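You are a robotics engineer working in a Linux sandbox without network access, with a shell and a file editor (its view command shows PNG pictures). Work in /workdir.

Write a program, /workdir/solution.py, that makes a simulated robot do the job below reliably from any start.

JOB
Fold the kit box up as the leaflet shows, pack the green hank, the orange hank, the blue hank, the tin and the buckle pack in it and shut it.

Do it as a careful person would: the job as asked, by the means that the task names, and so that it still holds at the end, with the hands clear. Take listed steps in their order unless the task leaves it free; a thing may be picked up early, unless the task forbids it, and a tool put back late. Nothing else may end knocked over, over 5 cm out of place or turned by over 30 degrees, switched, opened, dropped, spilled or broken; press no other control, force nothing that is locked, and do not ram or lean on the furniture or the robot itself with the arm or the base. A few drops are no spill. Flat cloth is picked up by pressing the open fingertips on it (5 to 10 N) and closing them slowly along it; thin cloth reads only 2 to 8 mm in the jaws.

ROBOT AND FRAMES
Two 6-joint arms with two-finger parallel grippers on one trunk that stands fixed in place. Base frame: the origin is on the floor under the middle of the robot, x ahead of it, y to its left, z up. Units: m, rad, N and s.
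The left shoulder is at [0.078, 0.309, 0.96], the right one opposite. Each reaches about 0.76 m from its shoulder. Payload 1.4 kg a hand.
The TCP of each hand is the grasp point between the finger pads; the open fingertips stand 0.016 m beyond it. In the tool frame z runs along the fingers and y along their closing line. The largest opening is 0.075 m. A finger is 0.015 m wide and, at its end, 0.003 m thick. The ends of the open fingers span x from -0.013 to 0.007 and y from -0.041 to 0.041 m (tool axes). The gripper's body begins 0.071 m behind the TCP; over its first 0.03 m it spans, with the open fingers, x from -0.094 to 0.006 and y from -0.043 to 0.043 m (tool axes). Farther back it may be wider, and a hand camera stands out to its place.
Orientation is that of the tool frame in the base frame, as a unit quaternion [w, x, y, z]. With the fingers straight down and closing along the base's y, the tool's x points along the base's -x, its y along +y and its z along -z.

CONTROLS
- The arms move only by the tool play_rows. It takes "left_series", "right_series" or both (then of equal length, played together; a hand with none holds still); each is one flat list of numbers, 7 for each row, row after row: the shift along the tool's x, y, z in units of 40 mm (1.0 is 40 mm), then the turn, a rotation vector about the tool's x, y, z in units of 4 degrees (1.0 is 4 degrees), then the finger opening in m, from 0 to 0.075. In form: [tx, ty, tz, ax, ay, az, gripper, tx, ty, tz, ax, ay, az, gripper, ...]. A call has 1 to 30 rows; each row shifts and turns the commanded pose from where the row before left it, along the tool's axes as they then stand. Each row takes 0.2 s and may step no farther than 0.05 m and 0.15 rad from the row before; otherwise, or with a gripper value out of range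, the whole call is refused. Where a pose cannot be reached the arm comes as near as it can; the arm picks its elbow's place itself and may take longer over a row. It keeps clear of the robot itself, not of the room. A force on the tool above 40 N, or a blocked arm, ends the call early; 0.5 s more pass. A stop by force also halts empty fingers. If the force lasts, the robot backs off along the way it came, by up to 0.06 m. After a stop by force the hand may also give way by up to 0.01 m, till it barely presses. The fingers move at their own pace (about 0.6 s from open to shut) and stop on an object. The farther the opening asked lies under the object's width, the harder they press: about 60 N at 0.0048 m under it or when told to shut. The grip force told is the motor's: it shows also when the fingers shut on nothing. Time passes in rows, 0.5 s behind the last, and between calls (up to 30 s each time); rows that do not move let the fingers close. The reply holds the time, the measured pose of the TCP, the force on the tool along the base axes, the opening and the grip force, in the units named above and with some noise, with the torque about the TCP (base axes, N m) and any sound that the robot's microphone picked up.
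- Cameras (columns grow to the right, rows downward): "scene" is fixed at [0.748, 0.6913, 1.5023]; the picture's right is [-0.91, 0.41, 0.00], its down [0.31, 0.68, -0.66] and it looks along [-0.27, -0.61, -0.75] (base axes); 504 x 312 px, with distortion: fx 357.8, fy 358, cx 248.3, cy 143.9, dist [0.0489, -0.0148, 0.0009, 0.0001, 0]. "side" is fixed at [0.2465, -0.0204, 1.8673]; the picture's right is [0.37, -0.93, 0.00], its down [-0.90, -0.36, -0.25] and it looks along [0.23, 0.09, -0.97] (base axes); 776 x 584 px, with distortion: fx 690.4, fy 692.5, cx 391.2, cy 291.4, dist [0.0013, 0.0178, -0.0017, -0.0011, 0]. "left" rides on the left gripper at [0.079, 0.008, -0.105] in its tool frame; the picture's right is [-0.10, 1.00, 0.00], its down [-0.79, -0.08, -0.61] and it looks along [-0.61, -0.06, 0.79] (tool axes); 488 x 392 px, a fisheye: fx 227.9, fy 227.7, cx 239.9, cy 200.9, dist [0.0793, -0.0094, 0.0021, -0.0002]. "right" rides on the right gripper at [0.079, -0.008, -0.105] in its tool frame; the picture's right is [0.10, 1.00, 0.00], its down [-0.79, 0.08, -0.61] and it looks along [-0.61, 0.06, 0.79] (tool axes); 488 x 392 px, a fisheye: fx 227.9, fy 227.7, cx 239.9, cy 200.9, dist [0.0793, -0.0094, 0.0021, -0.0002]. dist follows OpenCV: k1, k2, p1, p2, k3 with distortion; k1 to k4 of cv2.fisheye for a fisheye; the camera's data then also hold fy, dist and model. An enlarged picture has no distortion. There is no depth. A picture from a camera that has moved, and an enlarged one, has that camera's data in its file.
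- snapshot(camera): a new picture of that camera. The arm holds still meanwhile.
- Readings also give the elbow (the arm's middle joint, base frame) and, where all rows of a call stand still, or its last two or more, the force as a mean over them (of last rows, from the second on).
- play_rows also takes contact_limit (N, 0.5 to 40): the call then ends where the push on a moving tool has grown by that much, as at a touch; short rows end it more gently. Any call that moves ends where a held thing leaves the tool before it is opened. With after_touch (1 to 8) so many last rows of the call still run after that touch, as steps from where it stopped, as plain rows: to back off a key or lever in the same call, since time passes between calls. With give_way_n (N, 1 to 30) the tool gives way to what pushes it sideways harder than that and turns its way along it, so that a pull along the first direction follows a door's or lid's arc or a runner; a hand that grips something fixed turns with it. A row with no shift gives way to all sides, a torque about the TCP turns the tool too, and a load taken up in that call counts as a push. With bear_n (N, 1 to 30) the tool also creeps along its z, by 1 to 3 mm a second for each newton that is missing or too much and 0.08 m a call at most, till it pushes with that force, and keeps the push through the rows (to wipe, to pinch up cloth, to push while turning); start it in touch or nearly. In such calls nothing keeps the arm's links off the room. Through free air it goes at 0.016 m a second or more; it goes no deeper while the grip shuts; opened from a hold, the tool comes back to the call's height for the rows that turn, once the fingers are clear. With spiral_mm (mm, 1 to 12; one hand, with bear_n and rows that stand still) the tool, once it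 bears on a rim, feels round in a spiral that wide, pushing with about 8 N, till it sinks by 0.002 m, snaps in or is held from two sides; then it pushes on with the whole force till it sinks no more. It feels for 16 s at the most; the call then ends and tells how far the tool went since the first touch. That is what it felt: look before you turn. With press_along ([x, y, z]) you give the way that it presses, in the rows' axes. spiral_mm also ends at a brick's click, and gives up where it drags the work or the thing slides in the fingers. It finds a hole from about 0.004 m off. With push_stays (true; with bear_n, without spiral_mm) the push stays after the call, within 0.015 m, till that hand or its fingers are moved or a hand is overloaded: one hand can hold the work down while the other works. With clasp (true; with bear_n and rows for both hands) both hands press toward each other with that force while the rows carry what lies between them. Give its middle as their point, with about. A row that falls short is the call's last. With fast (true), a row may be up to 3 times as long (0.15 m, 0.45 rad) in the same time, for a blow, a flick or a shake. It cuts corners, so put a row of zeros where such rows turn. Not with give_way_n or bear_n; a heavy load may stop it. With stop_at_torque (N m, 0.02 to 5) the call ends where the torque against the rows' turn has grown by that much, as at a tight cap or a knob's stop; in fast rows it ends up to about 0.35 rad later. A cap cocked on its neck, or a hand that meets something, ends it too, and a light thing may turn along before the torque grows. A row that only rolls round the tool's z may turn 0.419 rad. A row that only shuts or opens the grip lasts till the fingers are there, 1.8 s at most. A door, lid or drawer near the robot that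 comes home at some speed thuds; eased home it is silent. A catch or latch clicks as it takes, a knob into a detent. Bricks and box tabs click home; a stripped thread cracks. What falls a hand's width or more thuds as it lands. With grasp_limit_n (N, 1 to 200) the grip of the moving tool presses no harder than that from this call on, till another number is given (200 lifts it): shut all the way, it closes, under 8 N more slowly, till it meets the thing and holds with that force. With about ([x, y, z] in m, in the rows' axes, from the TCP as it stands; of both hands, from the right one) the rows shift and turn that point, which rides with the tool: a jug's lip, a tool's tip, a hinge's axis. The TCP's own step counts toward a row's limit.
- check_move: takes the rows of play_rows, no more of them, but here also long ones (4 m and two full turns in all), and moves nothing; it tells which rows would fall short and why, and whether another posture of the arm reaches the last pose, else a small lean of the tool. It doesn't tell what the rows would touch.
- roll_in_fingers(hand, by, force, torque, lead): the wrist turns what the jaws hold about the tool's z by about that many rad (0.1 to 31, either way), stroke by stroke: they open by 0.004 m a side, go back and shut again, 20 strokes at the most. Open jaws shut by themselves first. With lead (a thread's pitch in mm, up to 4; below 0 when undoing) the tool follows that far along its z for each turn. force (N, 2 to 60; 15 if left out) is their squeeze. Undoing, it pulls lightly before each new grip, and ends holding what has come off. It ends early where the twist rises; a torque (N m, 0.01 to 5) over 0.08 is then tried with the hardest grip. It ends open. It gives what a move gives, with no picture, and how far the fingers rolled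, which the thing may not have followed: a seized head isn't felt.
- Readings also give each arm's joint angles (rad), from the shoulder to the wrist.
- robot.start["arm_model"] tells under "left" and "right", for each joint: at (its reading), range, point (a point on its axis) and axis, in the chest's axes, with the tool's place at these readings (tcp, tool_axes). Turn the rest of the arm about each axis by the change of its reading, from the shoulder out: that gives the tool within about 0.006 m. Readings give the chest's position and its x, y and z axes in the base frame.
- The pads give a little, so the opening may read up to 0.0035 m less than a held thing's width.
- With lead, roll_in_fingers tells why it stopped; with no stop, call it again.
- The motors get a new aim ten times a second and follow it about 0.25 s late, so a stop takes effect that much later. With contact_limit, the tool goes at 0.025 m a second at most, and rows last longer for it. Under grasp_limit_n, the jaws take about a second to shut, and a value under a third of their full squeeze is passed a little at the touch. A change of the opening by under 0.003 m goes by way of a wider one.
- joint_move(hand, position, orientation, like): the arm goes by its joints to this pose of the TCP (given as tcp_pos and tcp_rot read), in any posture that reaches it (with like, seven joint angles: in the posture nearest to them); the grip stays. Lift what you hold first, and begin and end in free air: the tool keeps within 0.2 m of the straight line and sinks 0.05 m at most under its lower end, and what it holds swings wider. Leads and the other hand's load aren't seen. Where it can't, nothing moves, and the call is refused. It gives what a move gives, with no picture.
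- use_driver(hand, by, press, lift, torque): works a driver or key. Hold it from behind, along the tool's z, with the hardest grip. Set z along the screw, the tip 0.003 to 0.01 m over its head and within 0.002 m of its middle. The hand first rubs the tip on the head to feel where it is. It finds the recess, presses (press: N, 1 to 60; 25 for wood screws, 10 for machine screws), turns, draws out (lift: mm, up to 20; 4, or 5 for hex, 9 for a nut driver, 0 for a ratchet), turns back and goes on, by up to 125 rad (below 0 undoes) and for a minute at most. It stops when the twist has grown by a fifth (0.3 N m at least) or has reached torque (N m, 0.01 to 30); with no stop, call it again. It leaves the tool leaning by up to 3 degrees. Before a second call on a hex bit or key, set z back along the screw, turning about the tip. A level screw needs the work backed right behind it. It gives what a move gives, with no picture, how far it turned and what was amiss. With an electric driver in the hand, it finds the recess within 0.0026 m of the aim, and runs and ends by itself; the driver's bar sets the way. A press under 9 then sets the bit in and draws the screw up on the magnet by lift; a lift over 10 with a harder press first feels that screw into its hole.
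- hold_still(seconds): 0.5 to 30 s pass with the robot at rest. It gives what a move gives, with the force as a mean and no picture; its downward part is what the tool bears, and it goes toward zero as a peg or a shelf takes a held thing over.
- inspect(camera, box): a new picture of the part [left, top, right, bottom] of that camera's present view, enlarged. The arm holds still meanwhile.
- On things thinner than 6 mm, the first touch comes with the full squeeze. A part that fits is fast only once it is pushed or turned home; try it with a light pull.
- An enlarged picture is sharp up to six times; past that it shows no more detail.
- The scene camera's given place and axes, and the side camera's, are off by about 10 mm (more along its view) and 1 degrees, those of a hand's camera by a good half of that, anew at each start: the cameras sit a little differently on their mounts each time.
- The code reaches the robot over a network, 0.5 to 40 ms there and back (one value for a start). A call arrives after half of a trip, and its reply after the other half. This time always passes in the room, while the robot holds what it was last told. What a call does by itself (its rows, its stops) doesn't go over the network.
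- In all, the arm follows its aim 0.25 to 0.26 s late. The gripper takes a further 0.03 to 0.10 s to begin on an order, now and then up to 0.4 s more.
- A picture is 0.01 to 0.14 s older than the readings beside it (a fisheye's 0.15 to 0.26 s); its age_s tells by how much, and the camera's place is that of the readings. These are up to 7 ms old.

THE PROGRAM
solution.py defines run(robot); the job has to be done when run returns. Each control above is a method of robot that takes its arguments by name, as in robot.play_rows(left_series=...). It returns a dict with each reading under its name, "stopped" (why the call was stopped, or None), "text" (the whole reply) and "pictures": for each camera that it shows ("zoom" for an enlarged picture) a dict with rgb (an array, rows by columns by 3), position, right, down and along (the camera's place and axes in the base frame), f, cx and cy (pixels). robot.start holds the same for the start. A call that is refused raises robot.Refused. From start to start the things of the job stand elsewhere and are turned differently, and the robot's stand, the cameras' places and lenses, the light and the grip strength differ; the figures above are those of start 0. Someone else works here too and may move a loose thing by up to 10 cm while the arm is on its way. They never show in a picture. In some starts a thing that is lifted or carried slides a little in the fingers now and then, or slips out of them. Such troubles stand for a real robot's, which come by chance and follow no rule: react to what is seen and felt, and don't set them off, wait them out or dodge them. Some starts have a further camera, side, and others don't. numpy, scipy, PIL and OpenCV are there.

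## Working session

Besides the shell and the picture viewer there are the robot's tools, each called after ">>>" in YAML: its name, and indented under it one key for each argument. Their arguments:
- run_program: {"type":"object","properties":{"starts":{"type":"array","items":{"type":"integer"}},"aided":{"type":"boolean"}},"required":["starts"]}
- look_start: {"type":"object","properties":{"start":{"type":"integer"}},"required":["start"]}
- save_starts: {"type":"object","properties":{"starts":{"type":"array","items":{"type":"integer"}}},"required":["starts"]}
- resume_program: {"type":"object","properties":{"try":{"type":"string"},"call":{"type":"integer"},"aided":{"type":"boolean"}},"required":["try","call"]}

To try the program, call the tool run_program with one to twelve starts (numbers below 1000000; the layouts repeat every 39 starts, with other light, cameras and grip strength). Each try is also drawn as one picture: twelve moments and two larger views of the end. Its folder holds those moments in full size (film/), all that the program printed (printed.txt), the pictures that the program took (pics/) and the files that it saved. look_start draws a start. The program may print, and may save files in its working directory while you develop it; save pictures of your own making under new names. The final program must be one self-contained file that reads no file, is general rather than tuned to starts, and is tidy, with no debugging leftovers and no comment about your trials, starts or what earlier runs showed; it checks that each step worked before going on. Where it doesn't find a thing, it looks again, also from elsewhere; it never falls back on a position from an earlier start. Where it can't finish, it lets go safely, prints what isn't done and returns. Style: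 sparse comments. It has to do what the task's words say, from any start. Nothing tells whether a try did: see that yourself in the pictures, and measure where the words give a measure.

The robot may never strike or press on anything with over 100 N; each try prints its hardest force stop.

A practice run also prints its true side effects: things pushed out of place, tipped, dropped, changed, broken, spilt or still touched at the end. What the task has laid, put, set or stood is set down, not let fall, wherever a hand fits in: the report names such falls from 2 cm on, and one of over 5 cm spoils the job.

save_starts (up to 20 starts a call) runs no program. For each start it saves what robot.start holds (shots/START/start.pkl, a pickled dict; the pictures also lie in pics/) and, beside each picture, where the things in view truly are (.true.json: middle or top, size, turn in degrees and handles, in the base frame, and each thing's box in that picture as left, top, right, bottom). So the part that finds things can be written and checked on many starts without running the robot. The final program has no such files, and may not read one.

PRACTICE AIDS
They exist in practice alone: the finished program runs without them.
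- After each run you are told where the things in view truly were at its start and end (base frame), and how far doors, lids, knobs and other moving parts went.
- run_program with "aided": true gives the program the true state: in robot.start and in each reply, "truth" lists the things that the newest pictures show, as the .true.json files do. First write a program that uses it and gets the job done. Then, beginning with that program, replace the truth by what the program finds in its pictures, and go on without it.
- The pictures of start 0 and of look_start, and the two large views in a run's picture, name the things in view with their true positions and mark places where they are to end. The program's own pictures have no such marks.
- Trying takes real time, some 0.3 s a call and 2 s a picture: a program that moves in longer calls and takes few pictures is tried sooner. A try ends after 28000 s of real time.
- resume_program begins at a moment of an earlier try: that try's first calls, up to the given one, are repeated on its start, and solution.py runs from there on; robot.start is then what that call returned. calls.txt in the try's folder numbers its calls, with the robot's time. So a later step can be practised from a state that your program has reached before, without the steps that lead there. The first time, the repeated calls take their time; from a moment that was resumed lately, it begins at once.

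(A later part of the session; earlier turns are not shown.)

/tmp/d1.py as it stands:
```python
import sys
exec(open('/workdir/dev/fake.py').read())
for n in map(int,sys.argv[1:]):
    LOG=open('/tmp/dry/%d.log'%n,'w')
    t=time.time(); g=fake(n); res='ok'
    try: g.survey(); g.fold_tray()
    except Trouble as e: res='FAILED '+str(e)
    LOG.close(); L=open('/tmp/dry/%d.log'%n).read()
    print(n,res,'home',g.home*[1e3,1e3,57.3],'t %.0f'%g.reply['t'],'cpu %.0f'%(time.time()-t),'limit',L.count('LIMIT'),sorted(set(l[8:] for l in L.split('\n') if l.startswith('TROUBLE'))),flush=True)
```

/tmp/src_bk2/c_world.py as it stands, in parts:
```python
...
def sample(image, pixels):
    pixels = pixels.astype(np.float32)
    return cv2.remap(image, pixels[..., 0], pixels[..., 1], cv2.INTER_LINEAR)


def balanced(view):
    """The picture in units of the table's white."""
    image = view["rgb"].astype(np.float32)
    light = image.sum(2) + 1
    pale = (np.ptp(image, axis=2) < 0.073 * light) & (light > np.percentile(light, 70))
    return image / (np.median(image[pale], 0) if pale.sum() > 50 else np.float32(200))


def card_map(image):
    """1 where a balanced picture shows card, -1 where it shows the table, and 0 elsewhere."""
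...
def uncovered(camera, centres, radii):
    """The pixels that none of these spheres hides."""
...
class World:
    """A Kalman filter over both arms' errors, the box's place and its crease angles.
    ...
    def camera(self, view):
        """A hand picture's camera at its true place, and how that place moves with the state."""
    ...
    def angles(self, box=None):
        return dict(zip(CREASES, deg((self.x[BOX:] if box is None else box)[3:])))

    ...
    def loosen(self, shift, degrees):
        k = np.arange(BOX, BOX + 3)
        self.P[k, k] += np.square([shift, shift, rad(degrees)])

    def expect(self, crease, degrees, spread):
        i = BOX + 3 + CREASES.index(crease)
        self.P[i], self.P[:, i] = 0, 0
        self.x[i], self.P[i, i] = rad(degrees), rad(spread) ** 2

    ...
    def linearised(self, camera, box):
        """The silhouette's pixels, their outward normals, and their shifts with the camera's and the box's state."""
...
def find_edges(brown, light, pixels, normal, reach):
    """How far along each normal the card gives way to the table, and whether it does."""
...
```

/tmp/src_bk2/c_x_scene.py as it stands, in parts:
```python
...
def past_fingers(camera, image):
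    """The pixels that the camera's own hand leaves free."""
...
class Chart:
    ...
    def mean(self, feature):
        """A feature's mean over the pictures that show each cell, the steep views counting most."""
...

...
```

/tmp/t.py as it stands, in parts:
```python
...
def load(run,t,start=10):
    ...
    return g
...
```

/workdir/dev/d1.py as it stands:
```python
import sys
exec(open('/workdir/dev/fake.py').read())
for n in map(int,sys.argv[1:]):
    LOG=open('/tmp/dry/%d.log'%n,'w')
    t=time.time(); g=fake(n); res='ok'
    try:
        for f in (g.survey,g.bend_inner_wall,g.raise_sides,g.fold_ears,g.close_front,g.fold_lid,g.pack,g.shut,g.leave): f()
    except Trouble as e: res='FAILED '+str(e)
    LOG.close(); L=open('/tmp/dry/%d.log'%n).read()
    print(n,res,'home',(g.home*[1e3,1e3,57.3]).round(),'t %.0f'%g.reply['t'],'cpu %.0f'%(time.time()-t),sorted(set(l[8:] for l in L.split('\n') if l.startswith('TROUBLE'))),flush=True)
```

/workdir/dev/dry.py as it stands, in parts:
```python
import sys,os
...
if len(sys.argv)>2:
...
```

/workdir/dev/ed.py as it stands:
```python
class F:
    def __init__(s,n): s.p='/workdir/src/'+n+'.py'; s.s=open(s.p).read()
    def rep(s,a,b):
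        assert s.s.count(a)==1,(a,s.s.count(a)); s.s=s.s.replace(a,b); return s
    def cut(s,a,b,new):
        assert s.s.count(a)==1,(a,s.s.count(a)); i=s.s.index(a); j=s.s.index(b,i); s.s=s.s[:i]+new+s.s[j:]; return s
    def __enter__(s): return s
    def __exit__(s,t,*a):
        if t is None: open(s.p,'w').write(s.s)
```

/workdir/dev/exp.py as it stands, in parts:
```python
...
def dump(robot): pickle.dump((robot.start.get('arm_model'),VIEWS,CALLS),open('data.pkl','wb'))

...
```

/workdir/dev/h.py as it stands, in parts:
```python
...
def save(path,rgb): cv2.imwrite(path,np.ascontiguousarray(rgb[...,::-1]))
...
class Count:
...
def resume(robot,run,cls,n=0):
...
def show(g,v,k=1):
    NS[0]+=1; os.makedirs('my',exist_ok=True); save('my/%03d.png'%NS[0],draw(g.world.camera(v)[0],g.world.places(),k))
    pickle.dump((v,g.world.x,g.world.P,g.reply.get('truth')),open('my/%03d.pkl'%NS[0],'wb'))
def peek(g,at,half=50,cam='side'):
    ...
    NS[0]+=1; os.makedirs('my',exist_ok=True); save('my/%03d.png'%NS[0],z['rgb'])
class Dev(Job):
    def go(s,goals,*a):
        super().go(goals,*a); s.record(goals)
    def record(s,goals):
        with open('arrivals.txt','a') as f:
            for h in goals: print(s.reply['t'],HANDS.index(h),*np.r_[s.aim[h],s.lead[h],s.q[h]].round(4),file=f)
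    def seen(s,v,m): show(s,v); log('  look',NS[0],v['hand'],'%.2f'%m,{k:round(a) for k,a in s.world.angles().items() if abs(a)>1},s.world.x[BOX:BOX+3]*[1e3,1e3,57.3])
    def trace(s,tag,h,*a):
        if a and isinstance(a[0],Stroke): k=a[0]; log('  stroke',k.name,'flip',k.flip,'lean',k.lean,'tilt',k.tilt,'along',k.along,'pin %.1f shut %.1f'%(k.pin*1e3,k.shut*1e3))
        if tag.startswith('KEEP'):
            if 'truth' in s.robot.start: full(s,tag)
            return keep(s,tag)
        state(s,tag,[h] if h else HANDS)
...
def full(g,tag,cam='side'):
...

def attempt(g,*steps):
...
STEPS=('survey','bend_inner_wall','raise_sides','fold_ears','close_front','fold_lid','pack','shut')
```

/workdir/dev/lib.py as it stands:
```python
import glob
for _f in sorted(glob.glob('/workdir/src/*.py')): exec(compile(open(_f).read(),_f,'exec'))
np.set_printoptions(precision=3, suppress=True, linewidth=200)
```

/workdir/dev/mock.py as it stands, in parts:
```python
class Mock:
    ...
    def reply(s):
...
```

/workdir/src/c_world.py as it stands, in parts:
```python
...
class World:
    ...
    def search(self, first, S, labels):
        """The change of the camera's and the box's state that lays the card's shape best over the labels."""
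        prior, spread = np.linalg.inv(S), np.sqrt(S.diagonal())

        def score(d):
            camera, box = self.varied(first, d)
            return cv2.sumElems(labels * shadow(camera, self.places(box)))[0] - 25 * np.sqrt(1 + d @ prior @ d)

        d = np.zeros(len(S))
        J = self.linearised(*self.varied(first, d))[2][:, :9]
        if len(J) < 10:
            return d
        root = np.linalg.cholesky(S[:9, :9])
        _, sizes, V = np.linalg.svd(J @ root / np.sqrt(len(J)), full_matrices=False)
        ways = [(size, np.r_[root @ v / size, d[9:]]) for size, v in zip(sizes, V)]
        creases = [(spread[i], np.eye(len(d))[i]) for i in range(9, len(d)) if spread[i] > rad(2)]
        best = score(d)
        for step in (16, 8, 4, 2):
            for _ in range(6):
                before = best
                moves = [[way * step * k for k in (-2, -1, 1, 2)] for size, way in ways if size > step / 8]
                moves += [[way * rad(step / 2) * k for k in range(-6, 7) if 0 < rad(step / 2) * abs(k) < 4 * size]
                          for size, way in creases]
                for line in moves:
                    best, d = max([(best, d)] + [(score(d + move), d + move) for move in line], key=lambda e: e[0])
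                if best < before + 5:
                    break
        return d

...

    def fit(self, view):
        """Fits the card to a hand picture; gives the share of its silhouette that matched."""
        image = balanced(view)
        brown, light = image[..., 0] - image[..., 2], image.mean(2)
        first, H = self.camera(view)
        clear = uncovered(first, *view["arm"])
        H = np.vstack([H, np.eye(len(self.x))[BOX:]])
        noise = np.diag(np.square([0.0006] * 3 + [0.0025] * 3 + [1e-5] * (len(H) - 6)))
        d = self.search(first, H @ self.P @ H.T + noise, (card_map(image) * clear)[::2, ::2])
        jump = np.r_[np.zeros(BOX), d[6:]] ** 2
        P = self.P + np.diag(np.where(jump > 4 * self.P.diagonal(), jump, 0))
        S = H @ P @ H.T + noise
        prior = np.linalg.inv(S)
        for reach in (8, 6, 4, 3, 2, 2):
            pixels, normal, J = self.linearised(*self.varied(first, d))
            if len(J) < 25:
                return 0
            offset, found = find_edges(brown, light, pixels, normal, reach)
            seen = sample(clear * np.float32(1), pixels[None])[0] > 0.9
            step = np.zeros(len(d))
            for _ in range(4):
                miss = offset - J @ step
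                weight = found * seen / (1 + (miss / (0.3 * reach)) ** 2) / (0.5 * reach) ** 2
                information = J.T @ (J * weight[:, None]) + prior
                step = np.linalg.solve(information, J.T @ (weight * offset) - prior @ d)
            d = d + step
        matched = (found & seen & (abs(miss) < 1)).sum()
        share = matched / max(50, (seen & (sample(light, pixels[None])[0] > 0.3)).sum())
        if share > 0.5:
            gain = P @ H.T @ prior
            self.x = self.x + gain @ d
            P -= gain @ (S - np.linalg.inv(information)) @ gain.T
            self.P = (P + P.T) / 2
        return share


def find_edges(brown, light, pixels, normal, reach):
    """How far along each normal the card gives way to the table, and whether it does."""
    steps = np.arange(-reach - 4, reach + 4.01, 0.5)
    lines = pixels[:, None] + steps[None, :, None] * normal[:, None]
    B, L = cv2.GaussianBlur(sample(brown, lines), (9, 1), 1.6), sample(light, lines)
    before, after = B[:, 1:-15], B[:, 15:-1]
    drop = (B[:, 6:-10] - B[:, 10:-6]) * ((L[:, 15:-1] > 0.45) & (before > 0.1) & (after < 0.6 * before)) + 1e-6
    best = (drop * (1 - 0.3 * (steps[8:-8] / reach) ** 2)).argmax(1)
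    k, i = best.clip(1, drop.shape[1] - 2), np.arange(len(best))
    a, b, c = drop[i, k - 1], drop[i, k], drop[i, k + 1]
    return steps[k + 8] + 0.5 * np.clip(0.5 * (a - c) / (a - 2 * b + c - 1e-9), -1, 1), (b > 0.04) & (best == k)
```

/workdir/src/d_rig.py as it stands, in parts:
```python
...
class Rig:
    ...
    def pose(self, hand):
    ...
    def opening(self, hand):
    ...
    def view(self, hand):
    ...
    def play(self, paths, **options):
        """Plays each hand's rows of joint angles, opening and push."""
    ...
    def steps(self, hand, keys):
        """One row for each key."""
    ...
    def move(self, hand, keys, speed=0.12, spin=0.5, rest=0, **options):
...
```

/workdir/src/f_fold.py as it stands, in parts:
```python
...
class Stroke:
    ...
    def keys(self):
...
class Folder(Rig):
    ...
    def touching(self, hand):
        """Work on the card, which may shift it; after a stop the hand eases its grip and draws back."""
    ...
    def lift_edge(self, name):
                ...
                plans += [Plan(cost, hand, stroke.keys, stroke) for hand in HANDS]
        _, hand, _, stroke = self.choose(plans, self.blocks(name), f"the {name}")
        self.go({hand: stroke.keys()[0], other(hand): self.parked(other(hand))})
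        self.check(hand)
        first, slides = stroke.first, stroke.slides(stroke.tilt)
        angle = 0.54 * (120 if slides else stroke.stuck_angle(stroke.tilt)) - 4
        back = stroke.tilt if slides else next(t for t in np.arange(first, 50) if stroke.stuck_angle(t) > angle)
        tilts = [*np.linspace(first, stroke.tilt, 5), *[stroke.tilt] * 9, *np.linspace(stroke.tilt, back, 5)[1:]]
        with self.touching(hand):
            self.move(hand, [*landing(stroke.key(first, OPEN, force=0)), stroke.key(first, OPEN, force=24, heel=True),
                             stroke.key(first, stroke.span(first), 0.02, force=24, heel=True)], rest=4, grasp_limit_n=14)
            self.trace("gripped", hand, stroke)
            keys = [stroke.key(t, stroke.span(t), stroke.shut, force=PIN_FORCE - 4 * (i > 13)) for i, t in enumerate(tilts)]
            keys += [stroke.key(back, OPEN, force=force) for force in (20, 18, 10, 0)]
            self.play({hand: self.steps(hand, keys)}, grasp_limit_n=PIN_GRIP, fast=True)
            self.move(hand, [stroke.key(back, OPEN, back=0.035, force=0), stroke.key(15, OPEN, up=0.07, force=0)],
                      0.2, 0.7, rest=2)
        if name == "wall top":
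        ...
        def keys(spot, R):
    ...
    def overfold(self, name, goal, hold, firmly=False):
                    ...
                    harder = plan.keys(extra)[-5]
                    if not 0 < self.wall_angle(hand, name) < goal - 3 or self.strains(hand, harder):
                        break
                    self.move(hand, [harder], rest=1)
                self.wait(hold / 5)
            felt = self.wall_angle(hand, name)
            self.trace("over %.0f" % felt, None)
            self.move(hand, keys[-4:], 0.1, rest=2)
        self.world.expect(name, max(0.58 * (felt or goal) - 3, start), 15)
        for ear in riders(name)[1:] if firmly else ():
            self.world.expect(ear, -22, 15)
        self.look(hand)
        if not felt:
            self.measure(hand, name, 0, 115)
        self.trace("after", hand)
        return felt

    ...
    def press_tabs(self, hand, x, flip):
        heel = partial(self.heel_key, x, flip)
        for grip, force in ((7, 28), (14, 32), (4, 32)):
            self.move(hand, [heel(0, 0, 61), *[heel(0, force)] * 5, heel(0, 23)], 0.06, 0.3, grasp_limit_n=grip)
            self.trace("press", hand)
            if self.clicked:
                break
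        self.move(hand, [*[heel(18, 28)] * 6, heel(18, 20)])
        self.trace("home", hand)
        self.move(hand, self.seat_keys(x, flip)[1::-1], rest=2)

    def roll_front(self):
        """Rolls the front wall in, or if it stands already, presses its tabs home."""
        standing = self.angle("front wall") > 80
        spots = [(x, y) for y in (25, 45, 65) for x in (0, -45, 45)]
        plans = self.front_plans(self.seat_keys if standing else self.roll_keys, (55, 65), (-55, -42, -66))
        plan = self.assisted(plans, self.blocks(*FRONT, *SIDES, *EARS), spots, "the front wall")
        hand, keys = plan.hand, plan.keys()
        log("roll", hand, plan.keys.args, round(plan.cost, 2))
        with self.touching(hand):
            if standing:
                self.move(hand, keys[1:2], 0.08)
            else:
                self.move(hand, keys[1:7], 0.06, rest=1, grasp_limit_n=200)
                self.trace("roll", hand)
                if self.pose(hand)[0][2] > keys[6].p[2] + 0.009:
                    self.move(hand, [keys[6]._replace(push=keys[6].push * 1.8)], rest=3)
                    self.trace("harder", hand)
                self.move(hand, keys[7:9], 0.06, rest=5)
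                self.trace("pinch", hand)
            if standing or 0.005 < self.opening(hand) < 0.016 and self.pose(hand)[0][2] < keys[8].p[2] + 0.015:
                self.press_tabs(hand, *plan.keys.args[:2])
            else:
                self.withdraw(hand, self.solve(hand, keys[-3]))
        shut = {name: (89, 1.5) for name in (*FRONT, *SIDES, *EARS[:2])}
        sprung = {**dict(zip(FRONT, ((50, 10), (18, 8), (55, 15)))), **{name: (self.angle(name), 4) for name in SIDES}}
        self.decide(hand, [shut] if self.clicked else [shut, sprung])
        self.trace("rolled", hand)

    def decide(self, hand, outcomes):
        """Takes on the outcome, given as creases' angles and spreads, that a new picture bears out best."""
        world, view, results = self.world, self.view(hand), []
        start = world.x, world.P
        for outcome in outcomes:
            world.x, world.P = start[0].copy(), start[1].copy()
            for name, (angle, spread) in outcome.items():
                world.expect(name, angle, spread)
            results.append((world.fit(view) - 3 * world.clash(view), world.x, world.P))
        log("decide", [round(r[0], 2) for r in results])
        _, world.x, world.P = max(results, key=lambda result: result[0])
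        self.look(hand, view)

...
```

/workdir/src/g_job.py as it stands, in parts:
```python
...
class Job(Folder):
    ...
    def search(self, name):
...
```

```bash
cd /workdir; python3 - <<'EOF'
exec(open('/workdir/dev/ed.py').read())
with F('f_fold') as f:
    f.cut('''        for grip, force in ((7, 28)''','''        self.trace("home", hand)''','''        for grip, force in ((6, 32), (10, 35), (3, 36)):
            self.move(hand, [heel(0, 0, 61), *[heel(0, force)] * 4, heel(0, 20)], 0.06, 0.3, 1, grasp_limit_n=grip, fast=True)
            self.trace("press", hand)
            if self.clicked:
                break
        self.move(hand, [heel(18, 24), *[heel(18, 32)] * 4, heel(18, 18)], rest=1, fast=True)
''')
    f.cut('''        with self.touching(hand):
            if standing:''','''            if standing:
                self.move(hand, keys[1:2]''','''        pinched = standing
        with self.touching(hand):
''')
    f.rep('''            if standing or 0.005 < self.opening(hand) < 0.016 and self.pose(hand)[0][2] < keys[8].p[2] + 0.015:
''','''                pinched = 0.005 < self.opening(hand) < 0.016 and self.pose(hand)[0][2] < keys[8].p[2] + 0.015
            if pinched:
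''')
    f.cut('''        shut = {name: (89, 1.5)''','''        self.trace("rolled"''','''        shut = {name: (89, 1.5) for name in (*FRONT, *SIDES, *EARS[:2])}
        sprung = dict(zip(FRONT, ((48, 10), (30 if pinched else 8, 8), (65, 12))))
        self.go({hand: self.over_front(hand)})
        self.decide(hand, [shut] if self.clicked else [shut, sprung] if pinched else [sprung])
''')
    f.rep('''    def decide(self''','''    def over_front(self, hand):
        """A place from which a hand's camera looks along the front wall."""
        return Key(self.at(0, -110, 140) + EX * 0.01, DOWN, 0.05)

    def decide(self''')
EOF
cat > solution.py <<'EOF'
exec(open('/workdir/dev/h.py').read())
def run(robot):
    g=resume(robot,'085_start17',Dev,207); g.roll_front(); full(g,'end')
EOF
python3 dev/dry.py 17 380.2 | tail -3
```

```text
19 rolled R tip 10 -111 124 | miss -0 0 0 | F 0 0 0 | w 50.0 g 0 
19 end L tip -45 45 3 | miss -0 0 -0 | F 0 0 0 | w 0.0 g 0 R tip 10 -111 124 | miss -0 0 0 | F 0 0 0 | w 50.0 g 0 
t 18.7 calls 7 cpu 2.9212613105773926
```

>>> resume_program:
  try: "085_start17"
  call: 207
  aided: true

```text
start 17: the program ran to its end; ended at 413 s after 15 calls; force stops 0; side effects: none; picture: runs/089_start17/film.png
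truly, at the start (base frame, m): kit box middle [0.358, -0.15, 0.741], turned 8.0 degrees; green hank middle [0.253, -0.466, 0.75], turned -125.0 degrees; kit box inside top [0.358, -0.148, 0.743], turned 8.0 degrees; orange hank middle [0.479, -0.39, 0.75], turned -123.0 degrees; blue hank middle [0.31, 0.288, 0.75], turned 178.0 degrees; tin middle [0.399, -0.418, 0.749], turned 11.0 degrees; buckle pack middle [0.261, 0.403, 0.749], turned 30.0 degrees; cord end fuser plug middle [0.23, 0.553, 0.83], turned 180.0 degrees; kit box left front ear middle [0.247, -0.275, 0.741], turned to -0.0 degrees (shut 90.0, open 0.0); kit box front wall middle [0.374, -0.257, 0.741], turned to -0.0 degrees (shut 90.0, open 0.0); kit box wall top middle [0.378, -0.287, 0.741], turned to -0.0 degrees (shut 90.0, open 0.0); kit box inner wall middle [0.383, -0.316, 0.741], turned to -0.0 degrees (shut 90.0, open 0.0); kit box left side middle [0.231, -0.169, 0.741], turned to 0.0 degrees (shut 90.0, open 0.0); kit box lid flap middle [0.313, 0.157, 0.741], turned to 0.0 degrees (shut 90.0, open 0.0); kit box right front ear middle [0.501, -0.238, 0.741], turned to -0.0 degrees (shut 90.0, open 0.0); kit box left back ear middle [0.216, -0.062, 0.741], turned to 0.0 degrees (shut 90.0, open 0.0)
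truly, at the end (base frame, m): kit box middle [0.43, -0.062, 0.741], turned 6.0 degrees; green hank middle [0.253, -0.466, 0.75], turned -125.0 degrees; kit box inside top [0.429, -0.06, 0.743], turned 6.0 degrees; orange hank middle [0.479, -0.39, 0.75], turned -123.0 degrees; blue hank middle [0.31, 0.288, 0.75], turned 178.0 degrees; tin middle [0.399, -0.418, 0.749], turned 11.0 degrees; buckle pack middle [0.261, 0.403, 0.749], turned 30.0 degrees; kit box left back ear middle [0.349, 0.008, 0.769], turned to 89.9 degrees (shut 90.0, open 0.0); kit box wall top middle [0.437, -0.14, 0.795], turned to 81.4 degrees (shut 90.0, open 0.0); kit box left side middle [0.328, -0.072, 0.768], turned to 88.9 degrees (shut 90.0, open 0.0); kit box front wall middle [0.438, -0.144, 0.768], turned to 89.5 degrees (shut 90.0, open 0.0); kit box inner wall middle [0.437, -0.136, 0.769], turned to 97.7 degrees (shut 90.0, open 0.0); kit box back wall middle [0.419, 0.046, 0.741], turned to 0.0 degrees (shut 90.0, open 0.0); kit box right front ear middle [0.509, -0.133, 0.768], turned to 89.6 degrees (shut 90.0, open 0.0); kit box left front ear middle [0.365, -0.147, 0.769], turned to 89.6 degrees (shut 90.0, open 0.0); kit box right back ear middle [0.494, 0.02, 0.768], turned to 96.9 degrees (shut 90.0, open 0.0)
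truly, parts that move: kit box left front ear turns from 90 (shut) to 0 (open) degrees: -0 at the start, -0 to 97.7 on the way, 89.6 at the end; kit box front wall turns from 90 (shut) to 0 (open) degrees: -0 at the start, -0 to 90.8 on the way, 89.5 at the end; kit box wall top turns from 90 (shut) to 0 (open) degrees: -0 at the start, -0 to 82.4 on the way, 81.4 at the end; kit box inner wall turns from 90 (shut) to 0 (open) degrees: -0 at the start, -0 to 124.6 on the way, 97.7 at the end; kit box left side turns from 90 (shut) to 0 (open) degrees: 0 at the start, 0 to 88.9 on the way, 88.9 at the end; kit box lid flap turns from 90 (shut) to 0 (open) degrees: 0 at the start, 0 to 0 on the way, 0 at the end; kit box right front ear turns from 90 (shut) to 0 (open) degrees: -0 at the start, -0 to 99.5 on the way, 89.6 at the end; kit box left back ear turns from 90 (shut) to 0 (open) degrees: 0 at the start, 0 to 96.4 on the way, 89.9 at the end
```

```bash
cd /workdir; python3 dev/cl.py 089_start17
```

```text
/workdir/runs/089_start17
from /workdir/runs/085_start17/st/380.2.pkl 380.6
 look 1 left 0.32 {F=42 T=5 I=22 Ls=68 Lfe=97 Lbe=100 Rs=89 Rfe=96 Rbe=99} [421 -65 5]
 look 2 right 0.47 {} [421 -65 5]
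roll right (-55, 1, 0, 55) 1.72
396 roll R tip -55 -63 39 miss 0 -5 -3 F -4 -7 7 w 34.8 g 5 {Lfe=98 Lbe=92 T=17 I=102 F=91 Ls=86 Rbe=97 Rfe=100} @429,-0.066,5,0
398 pinch R tip -55 -77 31 miss 0 -1 -7 F -2 -0 7 w 9.1 g 40 {Lfe=90 T=51 I=125 Rfe=90} @429,-0.065,5,0
WHY ['heard: click, click', 'stops so far: 1', 'stopped in row 18 (right hand): the arm was blocked; the commanded pose is now the measured one']
stopped stopped in row 18 (right hand): the arm was blocked; the commanded pose is now the measured one
402 stop L tip -47 44 3 miss -0 0 -0 F -1 2 2 w 0.1 g 0 R tip -58 -78 26 miss 0 -0 -0 F 0 -0 5 w 10.0 g 4 heard: click, click stops so far: 1 stopped in row 18 (right hand): the arm was blocked; the commanded pose is now the measu
decide [np.float64(0.91)]
 look 3 right 0.92 {F=90 T=89 I=89 Ls=89 Lfe=89 Rfe=89} [420 -62 6]
413 rolled R tip 7 -114 121 miss 1 -0 3 F -7 -1 -1 w 49.9 g 0 stops so far: 1 {Lbe=90} @43,-0.062,6,0
413 end L tip -42 49 94 miss -3 0 -1 F 4 -3 0 w 20.2 g 0 R tip 7 -114 121 miss 1 -0 3 F -7 -1 -1 w 49.9 g 0 stops so far: 1 {} @43,-0.062,6,0
```

```bash
cd /workdir; python3 - <<'EOF'
exec(open('/workdir/dev/ed.py').read())
with F('f_fold') as f:
    f.cut('''        heel = partial(self.heel_key, x, flip)''','''        self.trace("home", hand)''','''        heel = partial(self.heel_key, x, flip)

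        def pulse(width, peak):
            return self.steps(hand, [heel(width, force) for force in (*range(4, 29, 6), peak, peak, 27, 20, 20)])

        for grip, peak in ((6, 34), (10, 36), (3, 37)):
            self.move(hand, [heel(0, 0, 61)], 0.06, 0.3, grasp_limit_n=grip)
            self.play({hand: pulse(0, peak)}, fast=True)
            self.trace("press", hand)
            if self.clicked:
                break
        self.play({hand: pulse(18, 33)[3:]}, fast=True)
''')
EOF
cat > dev/vb.py <<'EOF'
# vision bench: load saved looks
import sys,pickle,glob,os
exec(open('/workdir/dev/top.py').read()) if 0 else exec(open('/workdir/dev/h.py').read())
def world_of(run):
    n=int(run.split('start')[1].split('_')[0].strip('/'))
    m=pickle.load(open(sorted(glob.glob(run+'/st/*.pkl'))[0],'rb'))[3]
    return World({h:Arm(m[h],np.array([0,0,.96])) for h in HANDS})
def looks(run):
    for f in sorted(glob.glob(run+'/my/*.pkl')): yield (int(os.path.basename(f)[:3]),*pickle.load(open(f,'rb')))
def sheet(ims,cols,path='/workdir/pics/a.png'):
    H,W=ims[0].shape[:2]; ims=ims+[ims[0]*0]*(-len(ims)%cols)
    save(path,np.vstack([np.hstack(ims[i:i+cols]) for i in range(0,len(ims),cols)]))
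EOF
cat > /tmp/v1.py <<'EOF'
exec(open('/workdir/dev/vb.py').read())
run='/workdir/runs/085_start17'; w=world_of(run); ims=[]
for n,v,x,P,*_ in looks(run):
    if n in (21,72,73,74):
        w.x,w.P=x,P; c=w.camera(v)[0]; image=balanced(v); L=card_map(image)
        pix,normal,J=w.linearised(c,w.x[BOX:]); off,found=find_edges(image[...,0]-image[...,2],image.mean(2),pix,normal,2)
        seen=sample(uncovered(c,*v['arm'])*np.float32(1),pix[None])[0]>.9; lit=sample(image.mean(2),pix[None])[0]>.3
        im=v['rgb'].copy()
        for p,f,o,s,l in zip(pix,found,off,seen,lit): cv2.circle(im,tuple(np.round(p).astype(int).tolist()),1,(0,255,0) if f and s and abs(o)<1 else (255,0,0) if s and l else (0,0,255),-1)
        ims+=[im,np.dstack([(L*100+128).astype(np.uint8)]*3),np.dstack([(image.mean(2)*10).astype(np.uint8).clip(0,10)*25]*3)]
sheet(ims,3)
EOF
python3 /tmp/v1.py
```

```text
(no output)
```

View /workdir/pics/a.png

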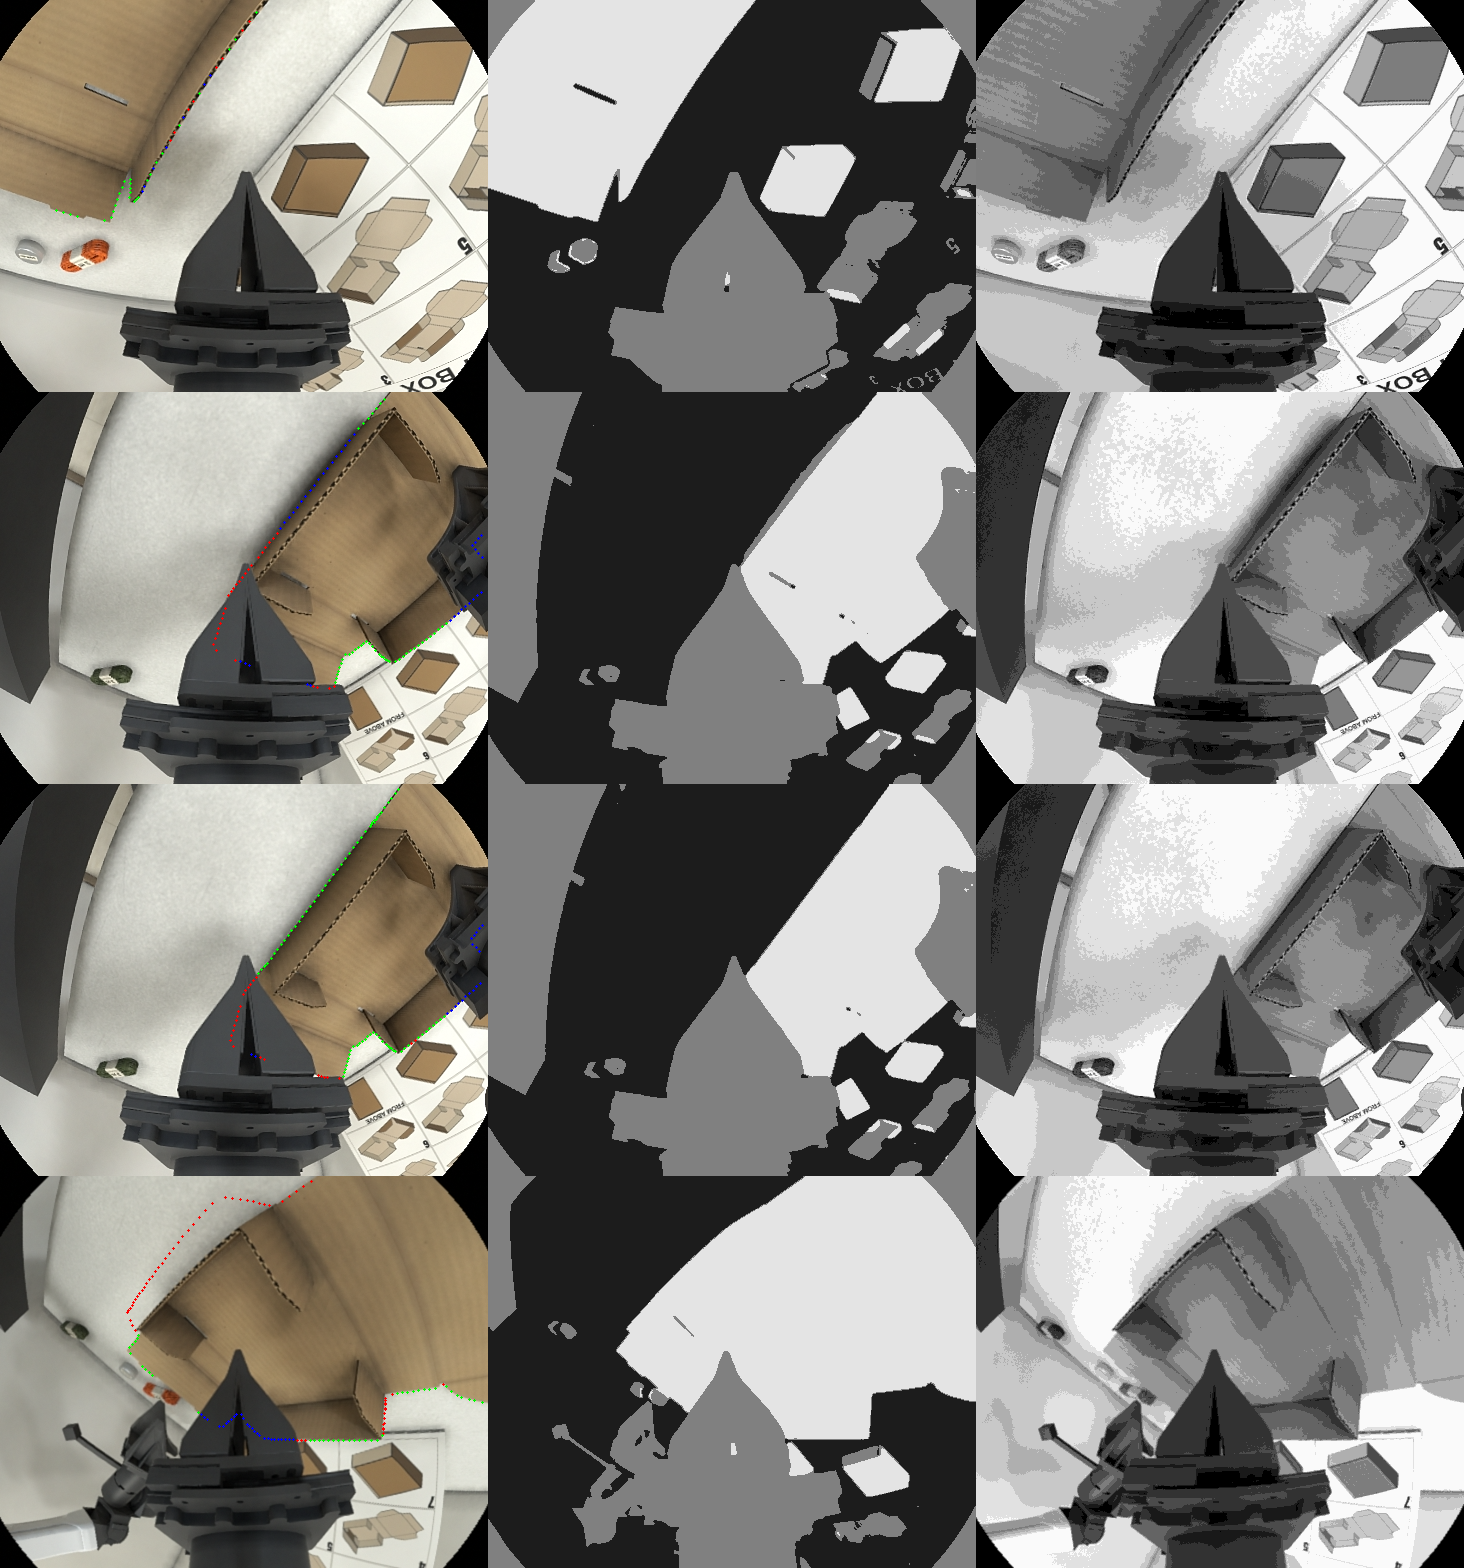

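```bash
cd /workdir; python3 - <<'EOF'
exec(open('/workdir/dev/ed.py').read())
with F('c_world') as f:
    f.rep('''        prior, spread = np.linalg.inv(S), np.sqrt(S.diagonal())
''','''        spread = np.sqrt(S.diagonal())
        firmer = np.r_[np.ones(9), np.minimum(1, rad(8) / spread[9:])]
        prior = np.linalg.inv(S * np.outer(firmer, firmer))
''')
    f.rep("if 0 < rad(step / 2) * abs(k) < 4 * size]","if 0 < rad(step / 2) * abs(k) < 5 * size]")
    f.cut('''    def fit(self, view):''','''        jump = np.r_''','''    def fit(self, view):
        """Fits the card to a hand picture, searching wider if need be; gives the share of its outline that matched."""
        best = self.fitted(view, 0)
        if best[0] < 0.8:
            bent = abs(self.x[BOX + 3:]) > rad(3)
            wide = self.fitted(view, np.r_[np.zeros(6), 0.008, 0.008, rad(3), rad(5) * bent])
            best = wide if wide[0] > best[0] + 0.08 else best
        if best[0] > 0.5:
            self.x, self.P = best[1:]
        return best[0]

    def fitted(self, view, doubt):
        image = balanced(view)
        brown, light = image[..., 0] - image[..., 2], image.mean(2)
        first, H = self.camera(view)
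        clear = uncovered(first, *view["arm"]) & past_fingers(first, image)
        H = np.vstack([H, np.eye(len(self.x))[BOX:]])
        noise = np.diag(np.square([0.0006] * 3 + [0.0025] * 3 + [1e-5] * (len(H) - 6)))
        S = H @ self.P @ H.T + noise + np.eye(len(H)) * doubt ** 2
        d = self.search(first, S, (card_map(image) * clear)[::2, ::2])
''')
    f.rep('''            if len(J) < 25:
                return 0
''','''            if len(J) < 25:
                return 0, self.x, self.P
''')
    f.cut('''        if share > 0.5:
            gain = P''','''

def find_edges''','''        gain = P @ H.T @ prior
        P -= gain @ (S - np.linalg.inv(information)) @ gain.T
        return share, self.x + gain @ d, (P + P.T) / 2
''')
with F('f_fold') as f:
    f.rep("self.world.expect(name, max(0.58 * (felt or goal) - 3, start), 15)","self.world.expect(name, max(0.58 * (felt or goal) - 3, start), 15 if not felt else 8 if felt > 1.2 * start else 3)")
EOF
cat > /tmp/v2.py <<'EOF'
exec(open('/workdir/dev/vb.py').read())
run='/workdir/runs/'+sys.argv[1]; w=world_of(run); a,b=map(int,sys.argv[2:4]); out=[]
for n,v,x,P,*_ in looks(run):
    if a<=n<=b:
        w.x,w.P=x.copy(),P.copy(); w.loosen(.002,.5); t=time.time(); A=w.angles(); s=w.fit(v); B=w.angles()
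        ch={k:(round(A[k]),round(B[k])) for k in A if abs(A[k]-B[k])>3}
        out.append('%d:%.2f'%(n,s)+(' %s %s'%(ch,((w.x-x)[BOX:BOX+3]*[1e3,1e3,57]).round()) if ch else '')+(' (%.1fs)'%(time.time()-t) if time.time()-t>1.5 else ''))
print(' '.join(out))
EOF
python3 /tmp/v2.py 085_start17 1 100
```

```text
1:0.99 2:1.00 3:1.00 4:1.00 5:1.00 6:1.00 7:1.00 8:1.00 9:1.00 10:1.00 11:1.09 {'wall top': (9, 5), 'inner wall': (51, 54)} [-0. -0.  0.] 13:1.01 14:0.96 15:1.00 16:1.00 17:1.00 18:1.00 19:0.98 20:0.96 21:0.68 22:0.96 23:0.90 25:0.97 26:0.99 27:0.94 28:0.98 29:0.98 30:1.00 31:0.96 32:0.98 33:0.99 34:1.06 35:1.01 37:1.29 38:1.29 39:1.38 40:0.96 41:0.93 42:0.94 43:0.91 44:0.93 45:0.93 47:0.87 48:0.91 49:0.93 50:1.00 51:0.78 52:0.80 53:0.90 55:1.01 56:1.16 57:1.22 58:1.11 59:1.01 60:1.01 61:0.96 63:0.94 64:0.96 65:0.92 66:0.94 67:0.99 68:0.99 69:1.01 71:1.00 72:0.86 73:1.35 74:0.69 {'left side': (68, 92)} [-3. -0. -0.] 75:0.93 {'left side': (68, 89)} [ 0.  0. -0.] 76:0.75 {'inner wall': (22, 16), 'left side': (68, 88)} [ 1. -1.  0.] 78:0.80 {'left side': (68, 84)} [-0.  0.  0.] 79:0.77 {'left side': (68, 80)} [-0.  1. -0.] 80:1.01 81:0.65 82:1.15 83:0.63 84:1.10 85:0.82 86:0.80 87:0.91 88:0.99 89:0.70 90:0.81 91:0.66 92:0.76 93:0.99 {'front wall': (54, 39)} [-0. 13. -0.] 94:0.97 {'front wall': (53, 39)} [-1.  9. -0.] 95:0.68 96:0.61 {'wall top': (30, 33)} [ 0.  1. -0.] 97:0.88 98:0.80 99:0.90 100:0.92
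```

```bash
cd /workdir; python3 - <<'EOF'
exec(open('/workdir/dev/ed.py').read())
with F('c_world') as f:
    f.cut('''        matched = (found & seen''','''        gain = P @ H.T @ prior''','''        matched = found & seen & (abs(miss) < 1)
        share = matched.sum() / max(50, (matched | seen & (sample(light, pixels[None])[0] > 0.3)).sum())
''')
s=open('/workdir/dev/h.py').read()
s=s.replace("pickle.dump((v,g.world.x,g.world.P,g.reply.get('truth')),","pickle.dump((v,g.world.x,g.world.P,g.reply.get('truth'),getattr(g.world,'prior',None)),")
s=s.replace("class Dev(Job):","_fit=World.fit\ndef _fit2(w,v): w.prior=(w.x.copy(),w.P.copy()); return _fit(w,v)\nWorld.fit=_fit2\nclass Dev(Job):")
open('/workdir/dev/h.py','w').write(s)
s=open('/workdir/dev/cl.py').read()
s=s.replace("l=re.sub(r'stops so far: \\d+, the hardest at \\d+ N','',l)","l=re.sub(r'stops so far: \\d+(, the hardest at \\d+ N)?|np.float64','',l); l=l if l.startswith('WHY') else re.sub(r'stopped in row[^{]*','',l)")
open('/workdir/dev/cl.py','w').write(s)
EOF
cat > solution.py <<'EOF'
exec(open('/workdir/dev/h.py').read())
def run(robot):
    attempt(Dev(Count(robot,0)),*STEPS)
EOF
cp solution.py dev/fullrun.py; (python3 dev/d1.py 1 36 & python3 dev/d1.py 4 17; wait)
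```

```text
4 ok home [415.   0.   3.] t 473 cpu 24 []
1 ok home [415. -20.   3.] t 471 cpu 25 []
36 ok home [415.  80. 186.] t 467 cpu 23 []
17 ok home [410. -80.   3.] t 473 cpu 28 []
```

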